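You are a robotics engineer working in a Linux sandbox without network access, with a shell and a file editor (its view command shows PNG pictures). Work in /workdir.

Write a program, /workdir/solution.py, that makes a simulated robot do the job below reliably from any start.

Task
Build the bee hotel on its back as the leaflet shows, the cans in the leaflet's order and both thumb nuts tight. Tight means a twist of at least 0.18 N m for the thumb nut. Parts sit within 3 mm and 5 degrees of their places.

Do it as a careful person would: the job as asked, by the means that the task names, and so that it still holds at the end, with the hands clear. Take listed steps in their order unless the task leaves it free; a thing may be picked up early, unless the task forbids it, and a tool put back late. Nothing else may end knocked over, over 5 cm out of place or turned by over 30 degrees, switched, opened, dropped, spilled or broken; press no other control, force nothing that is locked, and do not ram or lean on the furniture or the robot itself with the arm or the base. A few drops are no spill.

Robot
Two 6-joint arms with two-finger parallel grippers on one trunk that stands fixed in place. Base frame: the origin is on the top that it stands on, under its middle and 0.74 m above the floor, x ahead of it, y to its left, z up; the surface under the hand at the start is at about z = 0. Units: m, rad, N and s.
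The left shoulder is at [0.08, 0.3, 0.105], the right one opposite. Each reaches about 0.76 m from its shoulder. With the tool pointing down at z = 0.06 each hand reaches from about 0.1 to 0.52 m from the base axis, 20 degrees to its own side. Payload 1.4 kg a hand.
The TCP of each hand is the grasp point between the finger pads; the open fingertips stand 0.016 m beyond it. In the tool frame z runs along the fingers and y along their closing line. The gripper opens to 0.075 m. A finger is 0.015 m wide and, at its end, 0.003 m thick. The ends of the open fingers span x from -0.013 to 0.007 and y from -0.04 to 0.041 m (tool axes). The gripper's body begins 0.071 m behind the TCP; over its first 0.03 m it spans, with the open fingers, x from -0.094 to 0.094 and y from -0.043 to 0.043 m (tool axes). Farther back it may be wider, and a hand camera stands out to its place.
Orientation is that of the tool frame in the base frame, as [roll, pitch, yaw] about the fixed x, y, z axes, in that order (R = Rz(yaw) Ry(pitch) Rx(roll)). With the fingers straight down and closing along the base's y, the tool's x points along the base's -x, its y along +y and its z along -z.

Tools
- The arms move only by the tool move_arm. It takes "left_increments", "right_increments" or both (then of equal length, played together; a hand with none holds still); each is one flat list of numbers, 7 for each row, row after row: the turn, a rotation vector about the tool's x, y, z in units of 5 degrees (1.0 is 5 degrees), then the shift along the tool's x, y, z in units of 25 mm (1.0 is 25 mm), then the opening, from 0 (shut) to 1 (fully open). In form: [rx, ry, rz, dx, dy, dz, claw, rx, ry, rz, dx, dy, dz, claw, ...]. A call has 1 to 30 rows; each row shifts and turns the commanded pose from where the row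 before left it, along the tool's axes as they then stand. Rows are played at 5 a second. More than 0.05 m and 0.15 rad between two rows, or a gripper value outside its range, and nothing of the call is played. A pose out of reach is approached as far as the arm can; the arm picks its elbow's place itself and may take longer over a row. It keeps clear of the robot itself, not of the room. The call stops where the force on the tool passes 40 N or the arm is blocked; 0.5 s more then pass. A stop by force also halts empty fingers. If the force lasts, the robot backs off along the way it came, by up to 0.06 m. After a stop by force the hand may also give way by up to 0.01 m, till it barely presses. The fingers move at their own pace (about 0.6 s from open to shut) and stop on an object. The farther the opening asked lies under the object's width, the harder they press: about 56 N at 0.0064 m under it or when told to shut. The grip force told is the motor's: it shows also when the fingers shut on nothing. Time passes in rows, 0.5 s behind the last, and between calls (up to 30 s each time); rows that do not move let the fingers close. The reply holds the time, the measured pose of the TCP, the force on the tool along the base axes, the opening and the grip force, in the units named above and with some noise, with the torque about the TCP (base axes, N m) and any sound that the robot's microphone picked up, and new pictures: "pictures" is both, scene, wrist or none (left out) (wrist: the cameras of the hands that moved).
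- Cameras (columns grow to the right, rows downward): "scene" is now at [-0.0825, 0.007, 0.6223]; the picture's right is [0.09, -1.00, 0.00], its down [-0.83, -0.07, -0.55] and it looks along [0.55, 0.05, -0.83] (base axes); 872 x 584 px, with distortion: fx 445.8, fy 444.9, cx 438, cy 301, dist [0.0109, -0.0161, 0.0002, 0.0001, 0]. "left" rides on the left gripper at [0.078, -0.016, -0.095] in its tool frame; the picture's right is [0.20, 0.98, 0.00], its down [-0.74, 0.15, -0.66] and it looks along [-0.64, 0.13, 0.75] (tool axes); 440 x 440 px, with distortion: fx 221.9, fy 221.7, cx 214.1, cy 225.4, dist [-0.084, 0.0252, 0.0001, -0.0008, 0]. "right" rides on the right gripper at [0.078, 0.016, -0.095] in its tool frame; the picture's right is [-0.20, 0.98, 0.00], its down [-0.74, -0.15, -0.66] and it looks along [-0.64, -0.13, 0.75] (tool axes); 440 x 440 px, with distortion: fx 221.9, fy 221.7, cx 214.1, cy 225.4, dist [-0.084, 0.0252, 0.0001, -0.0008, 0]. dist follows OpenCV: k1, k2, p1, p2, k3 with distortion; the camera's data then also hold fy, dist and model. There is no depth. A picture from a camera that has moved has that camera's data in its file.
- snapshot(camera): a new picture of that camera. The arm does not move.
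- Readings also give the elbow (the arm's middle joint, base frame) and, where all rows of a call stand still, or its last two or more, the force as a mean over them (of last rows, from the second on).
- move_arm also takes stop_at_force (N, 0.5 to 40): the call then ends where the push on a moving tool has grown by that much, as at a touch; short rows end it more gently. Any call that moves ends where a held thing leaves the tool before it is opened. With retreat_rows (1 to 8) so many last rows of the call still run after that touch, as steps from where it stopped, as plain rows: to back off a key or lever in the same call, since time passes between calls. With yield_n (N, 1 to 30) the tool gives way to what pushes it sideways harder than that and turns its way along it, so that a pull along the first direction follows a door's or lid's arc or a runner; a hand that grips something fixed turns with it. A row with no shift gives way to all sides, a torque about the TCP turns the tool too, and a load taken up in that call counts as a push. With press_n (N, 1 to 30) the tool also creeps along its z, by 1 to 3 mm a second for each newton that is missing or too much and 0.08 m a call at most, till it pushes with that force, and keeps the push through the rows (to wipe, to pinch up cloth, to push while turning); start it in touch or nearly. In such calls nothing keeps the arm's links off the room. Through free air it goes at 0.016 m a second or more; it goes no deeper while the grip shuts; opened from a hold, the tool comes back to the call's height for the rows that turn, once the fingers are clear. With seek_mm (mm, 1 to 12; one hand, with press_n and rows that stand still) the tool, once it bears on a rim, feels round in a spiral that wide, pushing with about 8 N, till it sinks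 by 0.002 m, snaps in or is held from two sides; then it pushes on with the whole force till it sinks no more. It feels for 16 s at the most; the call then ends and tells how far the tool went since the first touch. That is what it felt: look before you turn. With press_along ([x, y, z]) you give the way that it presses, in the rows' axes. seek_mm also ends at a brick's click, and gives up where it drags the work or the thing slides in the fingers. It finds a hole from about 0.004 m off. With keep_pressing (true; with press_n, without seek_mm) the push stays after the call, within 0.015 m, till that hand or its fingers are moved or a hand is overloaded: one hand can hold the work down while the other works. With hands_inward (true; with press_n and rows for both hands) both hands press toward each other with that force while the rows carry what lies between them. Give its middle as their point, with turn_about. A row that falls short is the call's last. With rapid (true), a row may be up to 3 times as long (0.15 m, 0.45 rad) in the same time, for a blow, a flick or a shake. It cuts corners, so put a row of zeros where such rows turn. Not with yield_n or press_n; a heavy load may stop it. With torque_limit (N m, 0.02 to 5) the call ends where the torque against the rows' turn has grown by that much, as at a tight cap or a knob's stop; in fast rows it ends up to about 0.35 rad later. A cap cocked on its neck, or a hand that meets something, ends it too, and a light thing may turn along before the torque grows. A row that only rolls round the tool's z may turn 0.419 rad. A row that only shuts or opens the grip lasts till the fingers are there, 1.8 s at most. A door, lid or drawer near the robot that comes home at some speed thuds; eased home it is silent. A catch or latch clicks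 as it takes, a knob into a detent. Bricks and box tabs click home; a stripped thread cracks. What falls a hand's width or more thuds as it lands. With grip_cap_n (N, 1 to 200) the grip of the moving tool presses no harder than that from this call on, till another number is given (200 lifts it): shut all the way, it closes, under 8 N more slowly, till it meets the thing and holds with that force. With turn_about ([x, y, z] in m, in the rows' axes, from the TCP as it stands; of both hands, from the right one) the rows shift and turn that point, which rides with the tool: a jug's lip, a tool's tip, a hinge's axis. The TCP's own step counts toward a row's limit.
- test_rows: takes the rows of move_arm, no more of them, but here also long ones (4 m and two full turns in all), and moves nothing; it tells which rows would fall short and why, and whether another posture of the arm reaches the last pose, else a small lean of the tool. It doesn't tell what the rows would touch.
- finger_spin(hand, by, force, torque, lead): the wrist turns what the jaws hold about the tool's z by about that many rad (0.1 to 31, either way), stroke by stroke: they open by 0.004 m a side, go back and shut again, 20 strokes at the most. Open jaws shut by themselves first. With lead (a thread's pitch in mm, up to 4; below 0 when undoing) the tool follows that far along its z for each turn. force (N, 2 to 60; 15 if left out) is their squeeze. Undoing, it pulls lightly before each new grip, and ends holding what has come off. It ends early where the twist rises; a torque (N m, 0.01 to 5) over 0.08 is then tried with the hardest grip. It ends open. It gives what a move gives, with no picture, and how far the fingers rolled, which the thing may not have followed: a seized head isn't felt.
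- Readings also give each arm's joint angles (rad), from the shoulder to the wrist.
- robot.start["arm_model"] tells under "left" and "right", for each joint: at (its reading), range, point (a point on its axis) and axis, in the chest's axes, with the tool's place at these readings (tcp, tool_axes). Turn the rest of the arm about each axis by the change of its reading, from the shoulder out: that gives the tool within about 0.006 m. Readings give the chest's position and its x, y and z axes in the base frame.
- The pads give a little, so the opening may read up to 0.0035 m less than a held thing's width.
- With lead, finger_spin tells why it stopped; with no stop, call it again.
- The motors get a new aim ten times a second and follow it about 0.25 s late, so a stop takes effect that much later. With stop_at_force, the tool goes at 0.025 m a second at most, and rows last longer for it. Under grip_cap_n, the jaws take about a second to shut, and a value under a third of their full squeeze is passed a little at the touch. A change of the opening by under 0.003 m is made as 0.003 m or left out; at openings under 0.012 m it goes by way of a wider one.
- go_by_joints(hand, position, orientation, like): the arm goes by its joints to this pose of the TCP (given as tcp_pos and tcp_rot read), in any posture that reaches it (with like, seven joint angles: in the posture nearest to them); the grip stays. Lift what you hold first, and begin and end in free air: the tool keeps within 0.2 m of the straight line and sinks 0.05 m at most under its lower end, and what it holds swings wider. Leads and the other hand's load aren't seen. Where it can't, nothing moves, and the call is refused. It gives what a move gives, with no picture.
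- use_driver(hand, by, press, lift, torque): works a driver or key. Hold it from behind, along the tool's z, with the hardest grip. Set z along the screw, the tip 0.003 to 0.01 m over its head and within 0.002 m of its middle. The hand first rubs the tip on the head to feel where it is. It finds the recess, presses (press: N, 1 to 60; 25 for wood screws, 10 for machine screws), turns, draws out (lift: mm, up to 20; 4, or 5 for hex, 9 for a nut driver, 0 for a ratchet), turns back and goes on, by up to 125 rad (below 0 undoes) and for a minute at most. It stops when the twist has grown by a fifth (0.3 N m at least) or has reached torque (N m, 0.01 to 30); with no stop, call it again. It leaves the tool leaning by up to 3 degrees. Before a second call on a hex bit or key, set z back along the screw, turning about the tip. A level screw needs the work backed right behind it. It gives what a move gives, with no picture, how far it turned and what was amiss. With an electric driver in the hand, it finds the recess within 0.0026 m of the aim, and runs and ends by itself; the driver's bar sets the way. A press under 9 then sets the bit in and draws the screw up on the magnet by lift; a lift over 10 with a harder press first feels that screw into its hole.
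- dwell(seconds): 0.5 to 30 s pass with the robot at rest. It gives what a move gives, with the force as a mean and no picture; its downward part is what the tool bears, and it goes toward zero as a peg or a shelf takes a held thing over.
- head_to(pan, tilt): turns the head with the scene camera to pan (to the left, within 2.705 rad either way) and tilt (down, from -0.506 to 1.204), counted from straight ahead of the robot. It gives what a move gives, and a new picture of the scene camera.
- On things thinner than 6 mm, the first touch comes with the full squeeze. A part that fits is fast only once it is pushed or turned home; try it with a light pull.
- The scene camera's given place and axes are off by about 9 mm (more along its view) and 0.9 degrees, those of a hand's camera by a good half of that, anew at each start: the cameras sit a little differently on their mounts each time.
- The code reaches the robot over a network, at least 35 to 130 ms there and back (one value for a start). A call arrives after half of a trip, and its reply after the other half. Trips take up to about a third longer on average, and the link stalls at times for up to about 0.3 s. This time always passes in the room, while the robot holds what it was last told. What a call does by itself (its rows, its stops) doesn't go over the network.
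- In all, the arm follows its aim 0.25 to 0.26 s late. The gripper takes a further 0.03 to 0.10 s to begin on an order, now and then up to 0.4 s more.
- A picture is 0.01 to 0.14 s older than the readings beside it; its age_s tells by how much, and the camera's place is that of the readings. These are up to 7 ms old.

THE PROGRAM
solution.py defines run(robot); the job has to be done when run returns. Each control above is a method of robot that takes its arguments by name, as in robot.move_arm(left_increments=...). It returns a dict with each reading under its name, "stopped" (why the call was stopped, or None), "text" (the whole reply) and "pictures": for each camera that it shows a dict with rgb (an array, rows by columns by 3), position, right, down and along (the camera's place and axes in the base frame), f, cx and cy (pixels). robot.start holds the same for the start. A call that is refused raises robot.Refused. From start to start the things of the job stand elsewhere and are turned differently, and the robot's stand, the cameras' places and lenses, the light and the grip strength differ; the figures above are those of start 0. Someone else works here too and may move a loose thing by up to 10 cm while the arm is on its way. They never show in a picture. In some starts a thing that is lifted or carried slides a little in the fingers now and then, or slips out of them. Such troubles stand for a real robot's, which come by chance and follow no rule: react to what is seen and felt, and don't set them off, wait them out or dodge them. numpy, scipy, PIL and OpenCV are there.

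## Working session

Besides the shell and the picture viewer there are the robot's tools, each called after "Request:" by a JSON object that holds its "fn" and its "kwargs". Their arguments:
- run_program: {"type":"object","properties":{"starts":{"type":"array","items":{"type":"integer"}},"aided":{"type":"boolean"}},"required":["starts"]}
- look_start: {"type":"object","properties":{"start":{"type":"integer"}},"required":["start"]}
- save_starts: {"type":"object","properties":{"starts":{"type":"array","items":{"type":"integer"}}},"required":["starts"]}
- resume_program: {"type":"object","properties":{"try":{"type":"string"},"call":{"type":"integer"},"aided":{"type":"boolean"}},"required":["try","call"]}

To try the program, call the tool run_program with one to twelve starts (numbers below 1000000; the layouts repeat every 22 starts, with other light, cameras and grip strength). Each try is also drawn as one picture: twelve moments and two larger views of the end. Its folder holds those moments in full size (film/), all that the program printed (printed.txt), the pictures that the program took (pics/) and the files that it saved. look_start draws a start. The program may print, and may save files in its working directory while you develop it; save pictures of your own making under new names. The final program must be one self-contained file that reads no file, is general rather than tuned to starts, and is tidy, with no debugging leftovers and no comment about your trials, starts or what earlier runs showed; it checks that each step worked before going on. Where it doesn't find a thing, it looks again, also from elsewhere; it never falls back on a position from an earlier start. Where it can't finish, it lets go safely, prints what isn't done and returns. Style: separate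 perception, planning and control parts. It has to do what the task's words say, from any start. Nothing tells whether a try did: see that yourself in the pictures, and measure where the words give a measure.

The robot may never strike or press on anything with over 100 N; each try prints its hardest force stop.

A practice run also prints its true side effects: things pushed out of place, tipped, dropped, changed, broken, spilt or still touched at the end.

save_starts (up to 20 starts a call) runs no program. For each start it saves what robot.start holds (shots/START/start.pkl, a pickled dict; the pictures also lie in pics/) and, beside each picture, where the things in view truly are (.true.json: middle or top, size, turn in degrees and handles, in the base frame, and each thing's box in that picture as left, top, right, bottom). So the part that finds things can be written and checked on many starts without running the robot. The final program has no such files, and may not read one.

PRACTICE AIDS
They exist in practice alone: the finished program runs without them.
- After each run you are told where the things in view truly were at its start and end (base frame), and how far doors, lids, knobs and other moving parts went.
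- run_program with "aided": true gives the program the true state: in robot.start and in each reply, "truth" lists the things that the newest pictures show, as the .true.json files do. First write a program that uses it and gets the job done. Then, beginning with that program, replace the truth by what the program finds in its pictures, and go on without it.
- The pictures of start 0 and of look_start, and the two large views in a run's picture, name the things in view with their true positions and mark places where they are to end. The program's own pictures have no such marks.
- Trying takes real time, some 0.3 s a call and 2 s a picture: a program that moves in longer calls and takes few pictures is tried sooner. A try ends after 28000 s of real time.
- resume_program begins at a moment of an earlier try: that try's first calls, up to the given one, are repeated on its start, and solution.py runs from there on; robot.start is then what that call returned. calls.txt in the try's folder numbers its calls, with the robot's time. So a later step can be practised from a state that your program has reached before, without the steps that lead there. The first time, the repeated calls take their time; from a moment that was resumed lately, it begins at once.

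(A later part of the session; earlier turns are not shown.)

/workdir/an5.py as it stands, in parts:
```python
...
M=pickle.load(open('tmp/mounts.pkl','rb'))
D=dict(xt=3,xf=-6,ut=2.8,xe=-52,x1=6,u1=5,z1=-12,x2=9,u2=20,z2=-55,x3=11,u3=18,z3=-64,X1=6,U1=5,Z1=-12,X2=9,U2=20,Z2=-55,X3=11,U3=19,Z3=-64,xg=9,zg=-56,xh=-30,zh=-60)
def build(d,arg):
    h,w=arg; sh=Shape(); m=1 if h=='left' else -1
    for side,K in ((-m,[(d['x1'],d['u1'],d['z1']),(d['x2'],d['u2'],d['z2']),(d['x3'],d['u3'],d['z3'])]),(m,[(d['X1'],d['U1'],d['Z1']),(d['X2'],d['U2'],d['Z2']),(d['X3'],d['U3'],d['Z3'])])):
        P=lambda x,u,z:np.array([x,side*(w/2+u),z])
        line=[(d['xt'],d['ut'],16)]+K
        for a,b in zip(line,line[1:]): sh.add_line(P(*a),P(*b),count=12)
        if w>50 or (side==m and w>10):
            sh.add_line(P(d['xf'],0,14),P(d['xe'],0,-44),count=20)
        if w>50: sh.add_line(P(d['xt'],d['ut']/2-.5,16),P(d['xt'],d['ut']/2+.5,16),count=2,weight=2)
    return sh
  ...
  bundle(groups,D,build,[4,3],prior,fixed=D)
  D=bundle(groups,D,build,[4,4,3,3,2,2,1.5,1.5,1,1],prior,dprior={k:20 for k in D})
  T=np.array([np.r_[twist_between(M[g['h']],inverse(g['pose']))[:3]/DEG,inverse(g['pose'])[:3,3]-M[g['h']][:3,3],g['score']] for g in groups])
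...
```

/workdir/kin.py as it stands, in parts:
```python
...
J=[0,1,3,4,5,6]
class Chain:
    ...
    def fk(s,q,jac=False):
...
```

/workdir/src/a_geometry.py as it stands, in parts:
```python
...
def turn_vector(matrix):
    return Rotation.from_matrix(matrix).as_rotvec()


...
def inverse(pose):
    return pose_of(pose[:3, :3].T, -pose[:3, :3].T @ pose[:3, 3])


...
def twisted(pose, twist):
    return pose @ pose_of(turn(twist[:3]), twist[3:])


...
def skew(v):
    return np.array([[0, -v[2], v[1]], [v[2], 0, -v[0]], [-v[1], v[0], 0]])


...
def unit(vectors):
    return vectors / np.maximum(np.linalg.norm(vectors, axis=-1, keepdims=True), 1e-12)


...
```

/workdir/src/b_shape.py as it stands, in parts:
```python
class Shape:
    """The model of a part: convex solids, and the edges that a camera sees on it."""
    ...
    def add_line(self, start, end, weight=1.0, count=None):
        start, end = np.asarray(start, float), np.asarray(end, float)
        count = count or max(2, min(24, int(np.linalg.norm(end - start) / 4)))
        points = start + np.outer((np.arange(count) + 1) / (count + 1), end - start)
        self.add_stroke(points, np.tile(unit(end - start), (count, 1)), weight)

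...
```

```bash
cd /workdir; cat > an8.py <<'EOF'
from models_dev import *
import kin
from scipy.optimize import least_squares
K=pickle.load(open('tmp/kin.pkl','rb'))
def mm(T): T=T.copy(); T[:3,3]*=1e3; return T
def fit(key,use,verbose=False):
    gs=K[key]; ch=kin.Chain(gs[0]['start'],key[1])
    blocks=dict(off=(6,3.),tool_r=(3,.4),tool_t=(3,1.),toolR=(3,3.),toolT=(3,5.),frame=(3,1.),z=(1,1.),base=(6,1.),comp=(4,.1),back=(6,.2),gain=(6,.5),sin=(12,.3),grav=(2,.3))
    names=[b for b in blocks if b in use]; sig=np.concatenate([np.full(*blocks[b]) for b in names]); idx=np.cumsum([0]+[blocks[b][0] for b in names])
    q0=np.mean([g['q'] for g in gs],0)
    def un(x): 
        d={b:np.zeros(blocks[b][0]) for b in blocks}; d.update({b:x[idx[i]:idx[i+1]] for i,b in enumerate(names)}); return d
    def errs(x):
        d=un(x); E=[]
        for g in gs:
            q=g['q']; dq=d['off']+np.r_[0,d['comp']*g['tau'][1:5],0]+d['back']*g['dir']+d['gain']*(q-q0)+d['sin'][:6]*np.sin(q)+d['sin'][6:]*np.cos(q)
            T=twisted(mm(ch.fk(q+dq*DEG)),np.r_[(d['tool_r']+d['toolR'])*DEG,d['tool_t']+d['toolT']])
            T=twisted(np.eye(4),np.r_[d['base'][:3]*DEG,d['base'][3:]])@T
            F=twisted(g['F'],np.r_[0,0,d['frame'][0]*DEG*.5,d['frame'][1:],d['z']]); Tm=F@inverse(g['F'])@g['T']
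            E.append(np.r_[turn_vector(Tm[:3,:3]@T[:3,:3].T)/DEG,Tm[:3,3]-T[:3,3]])
        return np.array(E)
    s=least_squares(lambda x:np.r_[(errs(x)/[.15,.15,.15,.5,.5,.5]).ravel(),x/sig],np.zeros(len(sig)),loss='soft_l1')
    E=errs(s.x); print(key,'rms',1.48*np.median(np.abs(E),0),' '.join(f'{b}={un(s.x)[b]}' for b in names) if verbose else '')
    return E
if __name__=='__main__':
  b='frame z tool_r tool_t '
  for use in (b+'off',b+'toolR toolT',b+'off toolR toolT',b+'off comp',b+'off comp toolR toolT back',b+'off comp toolR toolT back gain sin base'):
    print(use)
    for k in K: fit(k,use.split(),verbose=use.endswith('back'))
EOF
time python3 an8.py
```

```text
frame z tool_r tool_t off
(0, 'left') rms [0.31 0.11 0.19 0.5  0.89 1.05] 
(0, 'right') rms [0.3  0.13 0.3  1.18 0.93 1.34] 
(1, 'left') rms [0.15 0.13 0.21 0.55 0.99 0.64] 
(1, 'right') rms [0.16 0.11 0.25 0.67 0.77 0.67] 
(10, 'left') rms [0.18 0.14 0.19 0.88 1.05 0.97] 
(10, 'right') rms [0.23 0.14 0.24 0.67 0.95 0.77] 
frame z tool_r tool_t toolR toolT
(0, 'left') rms [0.85 2.63 0.28 0.64 0.9  1.43] 
(0, 'right') rms [0.32 0.35 0.34 1.04 0.74 1.68] 
(1, 'left') rms [0.56 0.68 0.27 0.8  1.21 1.19] 
(1, 'right') rms [2.   1.06 0.24 0.75 1.48 1.38] 
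(10, 'left') rms [1.21 0.64 0.19 0.94 1.23 1.37] 
(10, 'right') rms [1.32 0.86 0.27 1.33 2.03 1.77] 
frame z tool_r tool_t off toolR toolT
(0, 'left') rms [0.31 0.11 0.19 0.48 0.85 1.05] 
(0, 'right') rms [0.3  0.14 0.3  1.16 0.91 1.34] 
(1, 'left') rms [0.16 0.13 0.21 0.52 1.   0.63] 
(1, 'right') rms [0.16 0.11 0.25 0.63 0.74 0.67] 
(10, 'left') rms [0.18 0.14 0.19 0.91 1.04 0.97] 
(10, 'right') rms [0.23 0.14 0.24 0.66 0.9  0.78] 
frame z tool_r tool_t off comp
(0, 'left') rms [0.27 0.11 0.19 0.49 0.87 0.72] 
(0, 'right') rms [0.21 0.14 0.31 1.14 0.84 1.16] 
(1, 'left') rms [0.15 0.11 0.21 0.53 1.04 0.51] 
(1, 'right') rms [0.15 0.11 0.24 0.66 0.77 0.59] 
(10, 'left') rms [0.22 0.09 0.2  0.88 1.1  0.86] 
(10, 'right') rms [0.14 0.14 0.24 0.65 0.91 0.73] 
frame z tool_r tool_t off comp toolR toolT back
(0, 'left') rms [0.31 0.13 0.11 0.39 0.44 0.73] off=[ 0.95 -0.67 -0.56 -1.55  2.43  1.21] tool_r=[-0.01 -0.   -0.02] tool_t=[-0.03 -0.04 -0.13] toolR=[-0.37 -0.24 -0.9 ] toolT=[-0.71 -0.94 -3.96] frame=[-1.51  5.11 -0.62] z=[2.61] comp=[0.06 0.14 0.08 0.03] back=[-0.13 -0.05 -0.   -0.02 -0.03 -0.04]
(0, 'right') rms [0.19 0.08 0.14 0.41 0.58 0.96] off=[ 0.57 -0.13  0.68 -1.19  0.09  0.96] tool_r=[ 0.   -0.    0.01] tool_t=[-0.05  0.05 -0.13] toolR=[ 0.22 -0.16  0.58] toolT=[-1.15  1.28 -4.41] frame=[0.61 2.5  3.95] z=[2.55] comp=[ 0.06 -0.07  0.07  0.03] back=[-0.17 -0.08 -0.05 -0.01 -0.1  -0.01]
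(1, 'left') rms [0.12 0.09 0.09 0.25 0.39 0.54] off=[-0.72 -0.32 -0.65  0.81 -0.89  1.21] tool_r=[-0.01 -0.   -0.02] tool_t=[-0.1  -0.02 -0.14] toolR=[-0.29 -0.03 -1.03] toolT=[-3.04 -0.53 -4.98] frame=[-0.18  1.61 -1.08] z=[3.95] comp=[0.06 0.06 0.12 0.1 ] back=[-0.16 -0.04  0.01 -0.01 -0.05 -0.04]
(1, 'right') rms [0.16 0.09 0.12 0.36 0.53 0.58] off=[ 0.69 -0.19 -0.3   1.45  1.91 -0.34] tool_r=[ 0.   -0.   -0.01] tool_t=[-0.03  0.01 -0.11] toolR=[ 0.24 -0.1  -0.43] toolT=[-0.84  0.32 -3.27] frame=[-0.15 -5.93 -1.92] z=[3.65] comp=[0.04 0.05 0.21 0.02] back=[-0.16 -0.04 -0.01  0.   -0.04 -0.02]
(10, 'left') rms [0.16 0.09 0.11 0.45 0.43 0.61] off=[-0.2  -0.38 -0.68  0.92  0.87  0.98] tool_r=[-0.01 -0.   -0.01] tool_t=[-0.04 -0.03 -0.11] toolR=[-0.28 -0.17 -0.75] toolT=[-0.95 -0.74 -3.36] frame=[ 0.1  -1.41  2.15] z=[3.56] comp=[0.05 0.15 0.08 0.02] back=[-0.16 -0.09 -0.03 -0.04 -0.04 -0.04]
(10, 'right') rms [0.2  0.11 0.12 0.36 0.25 0.66] off=[ 0.02 -0.05  0.38  2.77  0.3  -2.35] tool_r=[ 0.01 -0.   -0.03] tool_t=[-0.04 -0.03 -0.14] toolR=[ 0.35 -0.22 -1.92] toolT=[-1.01 -0.85 -4.82] frame=[ -0.42 -11.13  -2.93] z=[6.47] comp=[-0.01 -0.03  0.12  0.03] back=[-0.16 -0.09 -0.04 -0.   -0.06 -0.04]
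frame z tool_r tool_t off comp toolR toolT back gain sin base
(0, 'left') rms [0.09 0.09 0.07 0.26 0.24 0.3 ] 
(0, 'right') rms [0.07 0.07 0.04 0.19 0.16 0.26] 
(1, 'left') rms [0.09 0.06 0.04 0.2  0.18 0.25] 
(1, 'right') rms [0.07 0.06 0.04 0.21 0.33 0.28] 
(10, 'left') rms [0.08 0.07 0.05 0.18 0.22 0.27] 
(10, 'right') rms [0.08 0.07 0.05 0.29 0.24 0.26] 
real	2m30.156s
user	2m43.973s
sys	0m0.132s
```

```bash
cd /workdir; cat > an9.py <<'EOF'
from models_dev import *
import kin
from scipy.optimize import minimize
K=pickle.load(open('tmp/kin.pkl','rb'))
def mm(T): T=T.copy(); T[:3,3]*=1e3; return T
data=[]
for key,gs in K.items():
    ch=kin.Chain(gs[0]['start'],key[1]); off=np.zeros(6); sgn=np.array([1,1,1,1,1,1]) 
    for it in range(2):
        A=[];y=[];Cs=[];Js=[]
        for g in gs:
            q=g['q']; T,Jm,P=ch.fk(q+off*DEG,True); T=mm(T); Jq=np.vstack([Jm[3:],Jm[:3]*1e3*DEG]); Tm=g['T']
            y.append(np.r_[turn_vector(Tm[:3,:3]@T[:3,:3].T)/DEG,Tm[:3,3]-T[:3,3]]+Jq@off)
            R=T[:3,:3]; W=lambda p:np.block([[np.eye(3),np.zeros((3,3))],[-skew(T[:3,3]-p)*DEG,np.eye(3)]])
            cols={}
            for j in range(6):
                cols[f'off{j}']=Jq[:,[j]]; cols[f'back{j}']=Jq[:,[j]]*g['dir'][j]
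                cols[f'h1_{j}']=Jq[:,[j]]*[np.sin(q[j]),np.cos(q[j])]; cols[f'h2_{j}']=Jq[:,[j]]*[np.sin(2*q[j]),np.cos(2*q[j])]
                if 0<j<5: cols[f'comp{j}']=Jq[:,[j]]*g['tau'][j]; cols[f'sgn{j}']=Jq[:,[j]]*np.tanh(g['tau'][j]/.05)
            cols['toolR']=np.vstack([R,0*R]); cols['toolT']=np.vstack([0*R,R])
            Wb=W(np.array([60,300*(1 if key[1]=='left' else -1),0])); cols['baseR']=Wb[:,:2]; cols['baseZ']=Wb[:,5:]; cols['frame']=W(g['F'][:3,3])[:,2:5]
            cols['len']=np.array([np.r_[0,0,0,unit(P[j+1]-P[j])] for j in (1,2)]).T
            ax=np.cross(UP,unit(T[:3,3]-P[0]*1e3)); cols['basebend']=(Wb[:,:3]@ax)[:,None]*g['tau'][1]
            cols['scale']=np.r_[0,0,0,(T[:3,3]-g['F'][:3,3])/100][:,None]
            A.append(cols); Ad=np.diag([1/DEG]*3+[1]*3)@np.block([[g['F'][:3,:3],np.zeros((3,3))],[np.zeros((3,3)),g['F'][:3,:3]]]); Ad=W(g['F'][:3,3])@Ad
            Cs.append(Ad@g['cov']@Ad.T); Js.append(Jq)
        names=list(A[0]); X={n:np.vstack([a[n] for a in A]) for n in names}; y=np.concatenate(y)
        B=np.hstack([X[f'off{j}'] for j in range(6)]); off=np.linalg.lstsq(B,y,rcond=None)[0]
    data.append((X,y,Cs,Js))
from scipy.linalg import block_diag,cho_factor,cho_solve
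extra=['meas']+[f'slack{j}' for j in range(6)]
sig={n:0.3 for n in names}; sig.update({e:.05 for e in extra}); sig['meas']=1.
comps=[]
for X,y,Cs,Js in data:
    c={n:X[n]@X[n].T for n in names}; c['meas']=block_diag(*Cs)
    for j in range(6): c[f'slack{j}']=block_diag(*[np.outer(J[:,j],J[:,j]) for J in Js])
    comps.append(c)
allk=names+extra
def f(l):
    s2=np.exp(2*l); nll=0; g=np.zeros(len(l))
    for (X,y,Cs,Js),c in zip(data,comps):
        S=sum(s*c[k] for s,k in zip(s2,allk))+1e-6*np.eye(len(y)); L=cho_factor(S); Si=cho_solve(L,np.eye(len(y))); a=Si@y
        nll+=.5*y@a+np.log(np.diag(L[0])).sum(); Q=Si-np.outer(a,a); g+=[s*(Q*c[k]).sum() for s,k in zip(s2,allk)]
    return nll,g
r=minimize(f,np.log([sig[k] for k in allk]),jac=True,method='L-BFGS-B',options=dict(maxiter=80),bounds=[(-6,3)]*len(allk))
s=dict(zip(allk,np.exp(r.x))); print(r.fun,' '.join('%s=%.3f'%kv for kv in s.items() if kv[1]>0.004))
for n in names:
    if s[n]<0.01: continue
    v=[]
    for (X,y,Cs,Js),c in zip(data,comps):
        S=sum(s[k]**2*c[k] for k in allk)+1e-6*np.eye(len(y)); v.append(s[n]**2*X[n].T@np.linalg.solve(S,y))
    print(n,np.array(v).T.round(2).tolist())
EOF
time python3 an9.py
```

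```text
-2082.0024490135183 off0=0.670 back0=0.148 h2_0=0.035 off1=0.289 back1=0.037 h1_1=0.006 comp1=0.054 sgn1=0.289 off2=0.012 back2=0.012 h1_2=0.122 comp2=0.040 sgn2=0.012 off3=1.519 back3=0.010 h1_3=0.020 h2_3=0.062 comp3=0.274 sgn3=0.254 off4=1.182 back4=0.057 h1_4=0.048 h2_4=0.192 comp4=0.534 sgn4=0.054 off5=2.429 back5=0.038 h1_5=0.019 h2_5=0.016 toolR=0.227 toolT=0.774 baseR=0.892 baseZ=2.328 frame=4.115 len=3.283 basebend=0.023 scale=1.458 meas=0.921 slack0=0.039 slack1=0.023 slack3=0.026 slack4=0.025
off0 [[0.3, -0.27, -0.69, -0.07, -0.49, -0.84]]
back0 [[-0.13, -0.16, -0.15, -0.14, -0.14, -0.16]]
h2_0 [[-0.01, 0.01, 0.02, 0.03, 0.04, 0.0], [0.02, -0.02, 0.03, -0.02, -0.02, -0.02]]
off1 [[0.21, 0.35, 0.08, 0.13, 0.18, 0.1]]
back1 [[-0.04, -0.03, -0.03, -0.05, -0.03, -0.04]]
comp1 [[0.08, 0.05, 0.03, 0.04, 0.05, 0.01]]
sgn1 [[0.21, 0.35, 0.08, 0.13, 0.18, 0.1]]
off2 [[-0.0, -0.0, -0.0, 0.0, -0.0, 0.0]]
back2 [[-0.02, -0.01, -0.01, -0.01, -0.0, -0.01]]
h1_2 [[-0.1, -0.07, 0.03, -0.04, 0.1, 0.08], [-0.1, -0.11, -0.13, -0.13, -0.14, -0.12]]
comp2 [[0.06, 0.03, -0.03, 0.01, 0.04, 0.0]]
sgn2 [[-0.0, -0.0, -0.0, 0.0, -0.0, 0.0]]
off3 [[-1.63, -1.19, 0.25, 1.45, 0.75, 2.61]]
h1_3 [[0.0, 0.0, 0.0, 0.0, 0.0, 0.0], [-0.0, -0.0, 0.0, -0.0, -0.0, -0.0]]
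h2_3 [[0.01, -0.04, 0.05, 0.01, -0.04, 0.02], [-0.06, -0.05, -0.05, -0.03, -0.03, -0.06]]
comp3 [[0.26, 0.3, 0.25, 0.24, 0.24, 0.29]]
sgn3 [[0.11, 0.06, 0.27, 0.18, 0.08, 0.27]]
off4 [[1.7, -1.24, -1.49, 1.2, -0.04, -0.4]]
back4 [[-0.05, -0.07, -0.05, -0.05, -0.05, -0.06]]
h1_4 [[-0.0, -0.0, -0.0, 0.0, 0.0, 0.0], [0.01, 0.0, 0.0, 0.01, 0.0, 0.0]]
h2_4 [[0.29, 0.07, 0.09, 0.27, 0.09, 0.1], [0.19, 0.03, -0.04, -0.08, -0.11, -0.04]]
comp4 [[0.33, 0.66, 0.6, -0.08, 0.44, 0.35]]
sgn4 [[0.04, 0.02, 0.04, 0.04, 0.06, 0.07]]
off5 [[2.17, 1.64, 2.3, -0.66, 1.72, -4.34]]
back5 [[-0.04, -0.03, -0.04, -0.04, -0.03, -0.04]]
h1_5 [[-0.02, -0.01, -0.01, -0.02, -0.02, 0.0], [0.0, 0.01, 0.0, 0.01, 0.01, 0.0]]
h2_5 [[-0.03, -0.0, -0.01, -0.01, -0.01, -0.01], [0.01, 0.01, 0.0, 0.01, 0.01, 0.01]]
toolR [[-0.37, 0.28, -0.29, 0.28, -0.24, 0.31], [-0.22, -0.13, 0.01, -0.09, -0.07, -0.12], [-0.01, -0.02, -0.04, -0.03, -0.01, -0.08]]
toolT [[-0.1, -0.49, -2.13, -0.25, 0.0, -0.17], [-0.16, 0.56, 0.28, 0.43, -0.06, 0.58], [-0.26, -0.98, -0.99, -0.36, -0.06, -0.3]]
baseR [[-0.06, -0.16, 0.17, 0.07, -0.11, 0.0], [-1.61, -1.57, -0.73, -1.03, -1.34, -1.03]]
baseZ [[-1.02, -0.75, -0.9, -2.94, -1.89, -3.98]]
frame [[0.25, 0.24, 0.19, 0.74, -0.13, 0.84], [-5.38, -3.26, -3.76, 2.33, 1.68, 7.1], [1.98, -6.73, 8.01, 1.6, 2.15, 1.06]]
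len [[2.66, 1.94, 3.6, 2.67, 3.13, 2.94], [3.27, 2.14, 4.14, 3.25, 3.54, 3.84]]
basebend [[-0.01, 0.01, 0.02, 0.01, 0.01, 0.03]]
scale [[-1.15, -0.98, -1.7, -1.37, -1.63, -1.6]]
real	0m5.593s
user	0m9.267s
sys	0m0.357s
```

```bash
cd /workdir; python3 - <<'EOF'
import re
s=open('an5.py').read()
s=s.replace("D=dict(xt=3,xf=-6,ut=2.8,xe=-52,","D=dict(w0=0,w19=0,w38=0,w56=0,uf=0,ue=0,Uf=0,Ue=0,Ut=2.6,zt=16,xt=7,xf=-8,ut=2.6,xe=-48,").replace(",xg=9,zg=-56,xh=-30,zh=-60","")
s=s.replace("h,w=arg; sh=Shape();","h,w=arg; w0=w; w=w+d.get('w%d'%w,0); sh=Shape();")
s=s.replace("line=[(d['xt'],d['ut'],16)]+K","ut,uf,ue=(d['Ut'],d['Uf'],d['Ue']) if side==m else (d['ut'],d['uf'],d['ue']); line=[(d['xt'],ut,d['zt'])]+K")
s=s.replace("if w>50 or (side==m and w>10)","if w0>60 or (side==m and w0>10)").replace("P(d['xf'],0,14),P(d['xe'],0,-44)","P(d['xf'],uf,12),P(d['xe'],ue,-40)")
s=s.replace("if w>50: sh.add_line(P(d['xt'],d['ut']/2-.5,16),P(d['xt'],d['ut']/2+.5,16),count=2,weight=2)","if w0>10: sh.add_line(P(d['xt'],ut-1.7,d['zt']),P(d['xt'],ut-.7,d['zt']),count=2,weight=2)")
s=s.replace("[4,4,3,3,2,2,1.5,1.5,1,1],prior,dprior={k:20 for k in D}","[4,4,3,3,2,2,2,2,1.5,1.5,1.5,1,1,1,1],prior,dprior={k:20 for k in D},fixed=['z3','Z3']")
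open('an5.py','w').write(s)
EOF
python3 an5.py
```

```text
score 0.696 w0=13.87(3.38) w19=11.69(2.45) w38=7.69(1.62) w56=3.94(0.83) uf=-5.72(1.35) ue=-3.60(1.35) Uf=-11.63(2.63) Ue=-9.71(2.62) Ut=-9.14(2.54) zt=-5.58(4.96) xt=21.23(3.16) xf=30.39(7.84) ut=-3.10(1.27) xe=-15.40(7.82) x1=21.36(3.15) u1=1.33(1.47) z1=-30.47(3.60) x2=21.49(3.15) u2=14.33(2.13) z2=-61.74(1.94) x3=26.16(2.74) u3=12.48(1.07) X1=21.70(3.14) U1=-5.07(2.76) Z1=-30.79(3.58) X2=21.64(3.14) U2=6.72(3.39) Z2=-59.01(2.08) X3=20.30(3.73) U3=8.61(4.23)
[[ 0.31  0.21  0.56  7.24 -1.25 -5.16  0.75]
 [-0.24  0.34 -0.12 -3.08 -3.09  2.59  0.73]
 [-0.24  0.52  0.55 -5.58  0.96 -1.96  0.71]
 [-0.    0.53 -0.26  0.02 -0.94 -4.38  0.73]
 [ 0.13  0.09  0.07  1.7  -1.69  1.02  0.75]
 [ 0.05  0.49 -0.16  0.65  3.54  2.24  0.73]
 [-0.04 -0.11  0.01 -0.44 -0.14 -3.72  0.7 ]
 [ 0.43  0.21  0.2  -1.44  1.21  3.39  0.68]
 [-0.1   0.12  0.18  4.9   0.42  7.24  0.52]
 [-0.24  0.17  0.14 -0.48  3.09 -4.37  0.69]] [-0.01  0.07  0.01 -0.23 -0.28  0.12  0.7 ] [0.29 0.19 0.28 3.22 2.3  4.17 0.04] [ 0.71  0.53  0.9   7.24  4.81 11.73  0.78] [0.52 0.6  0.62 0.62 0.62 0.66]
```

```bash
cd /workdir; sed -i "s/fixed=\['z3','Z3'\]/fixed=['z3','Z3','w19','w38','w56']/" an5.py; python3 an5.py
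```

```text
score 0.858 w0=-2.24(0.04) uf=-0.82(0.75) ue=2.22(0.75) Uf=-0.13(0.76) Ue=2.79(0.75) Ut=2.22(0.75) zt=19.73(0.77) xt=6.50(0.75) xf=-6.02(1.10) ut=1.54(0.74) xe=-52.79(1.07) x1=6.63(0.75) u1=7.43(0.74) z1=-13.33(0.76) x2=6.61(0.74) u2=25.04(0.74) z2=-55.49(0.74) x3=6.37(0.74) u3=25.14(0.74) X1=7.25(0.75) U1=7.58(0.75) Z1=-13.84(0.77) X2=6.83(0.75) U2=23.27(0.74) Z2=-50.20(0.75) X3=5.40(0.75) U3=24.89(0.75)
[[ 0.28  0.17  0.51  9.42 -1.54 -6.21  0.86]
 [-0.22  0.36 -0.03 -3.72 -3.86  3.38  0.86]
 [-0.24  0.53  0.48 -6.74  1.16 -2.5   0.87]
 [ 0.    0.57 -0.17  0.2  -1.19 -5.38  0.88]
 [ 0.11  0.08 -0.02  2.34 -2.15  1.69  0.89]
 [ 0.01  0.5  -0.07  1.05  4.57  3.03  0.85]
 [-0.05 -0.09 -0.06 -0.27 -0.26 -4.66  0.9 ]
 [ 0.46  0.34  0.26 -1.51  1.37  4.03  0.87]
 [ 0.32 -0.21  0.12  6.94  0.84  6.74  0.82]
 [-0.23  0.29  0.15 -0.29  3.7  -5.62  0.83]] [ 0.    0.14  0.    0.02 -0.49 -0.01  0.86] [0.31 0.26 0.27 4.08 2.88 5.08 0.03] [ 0.77  0.67  0.77  9.42  6.48 14.65  0.91] [0.8  0.81 0.81 0.82 0.82 0.82]
```

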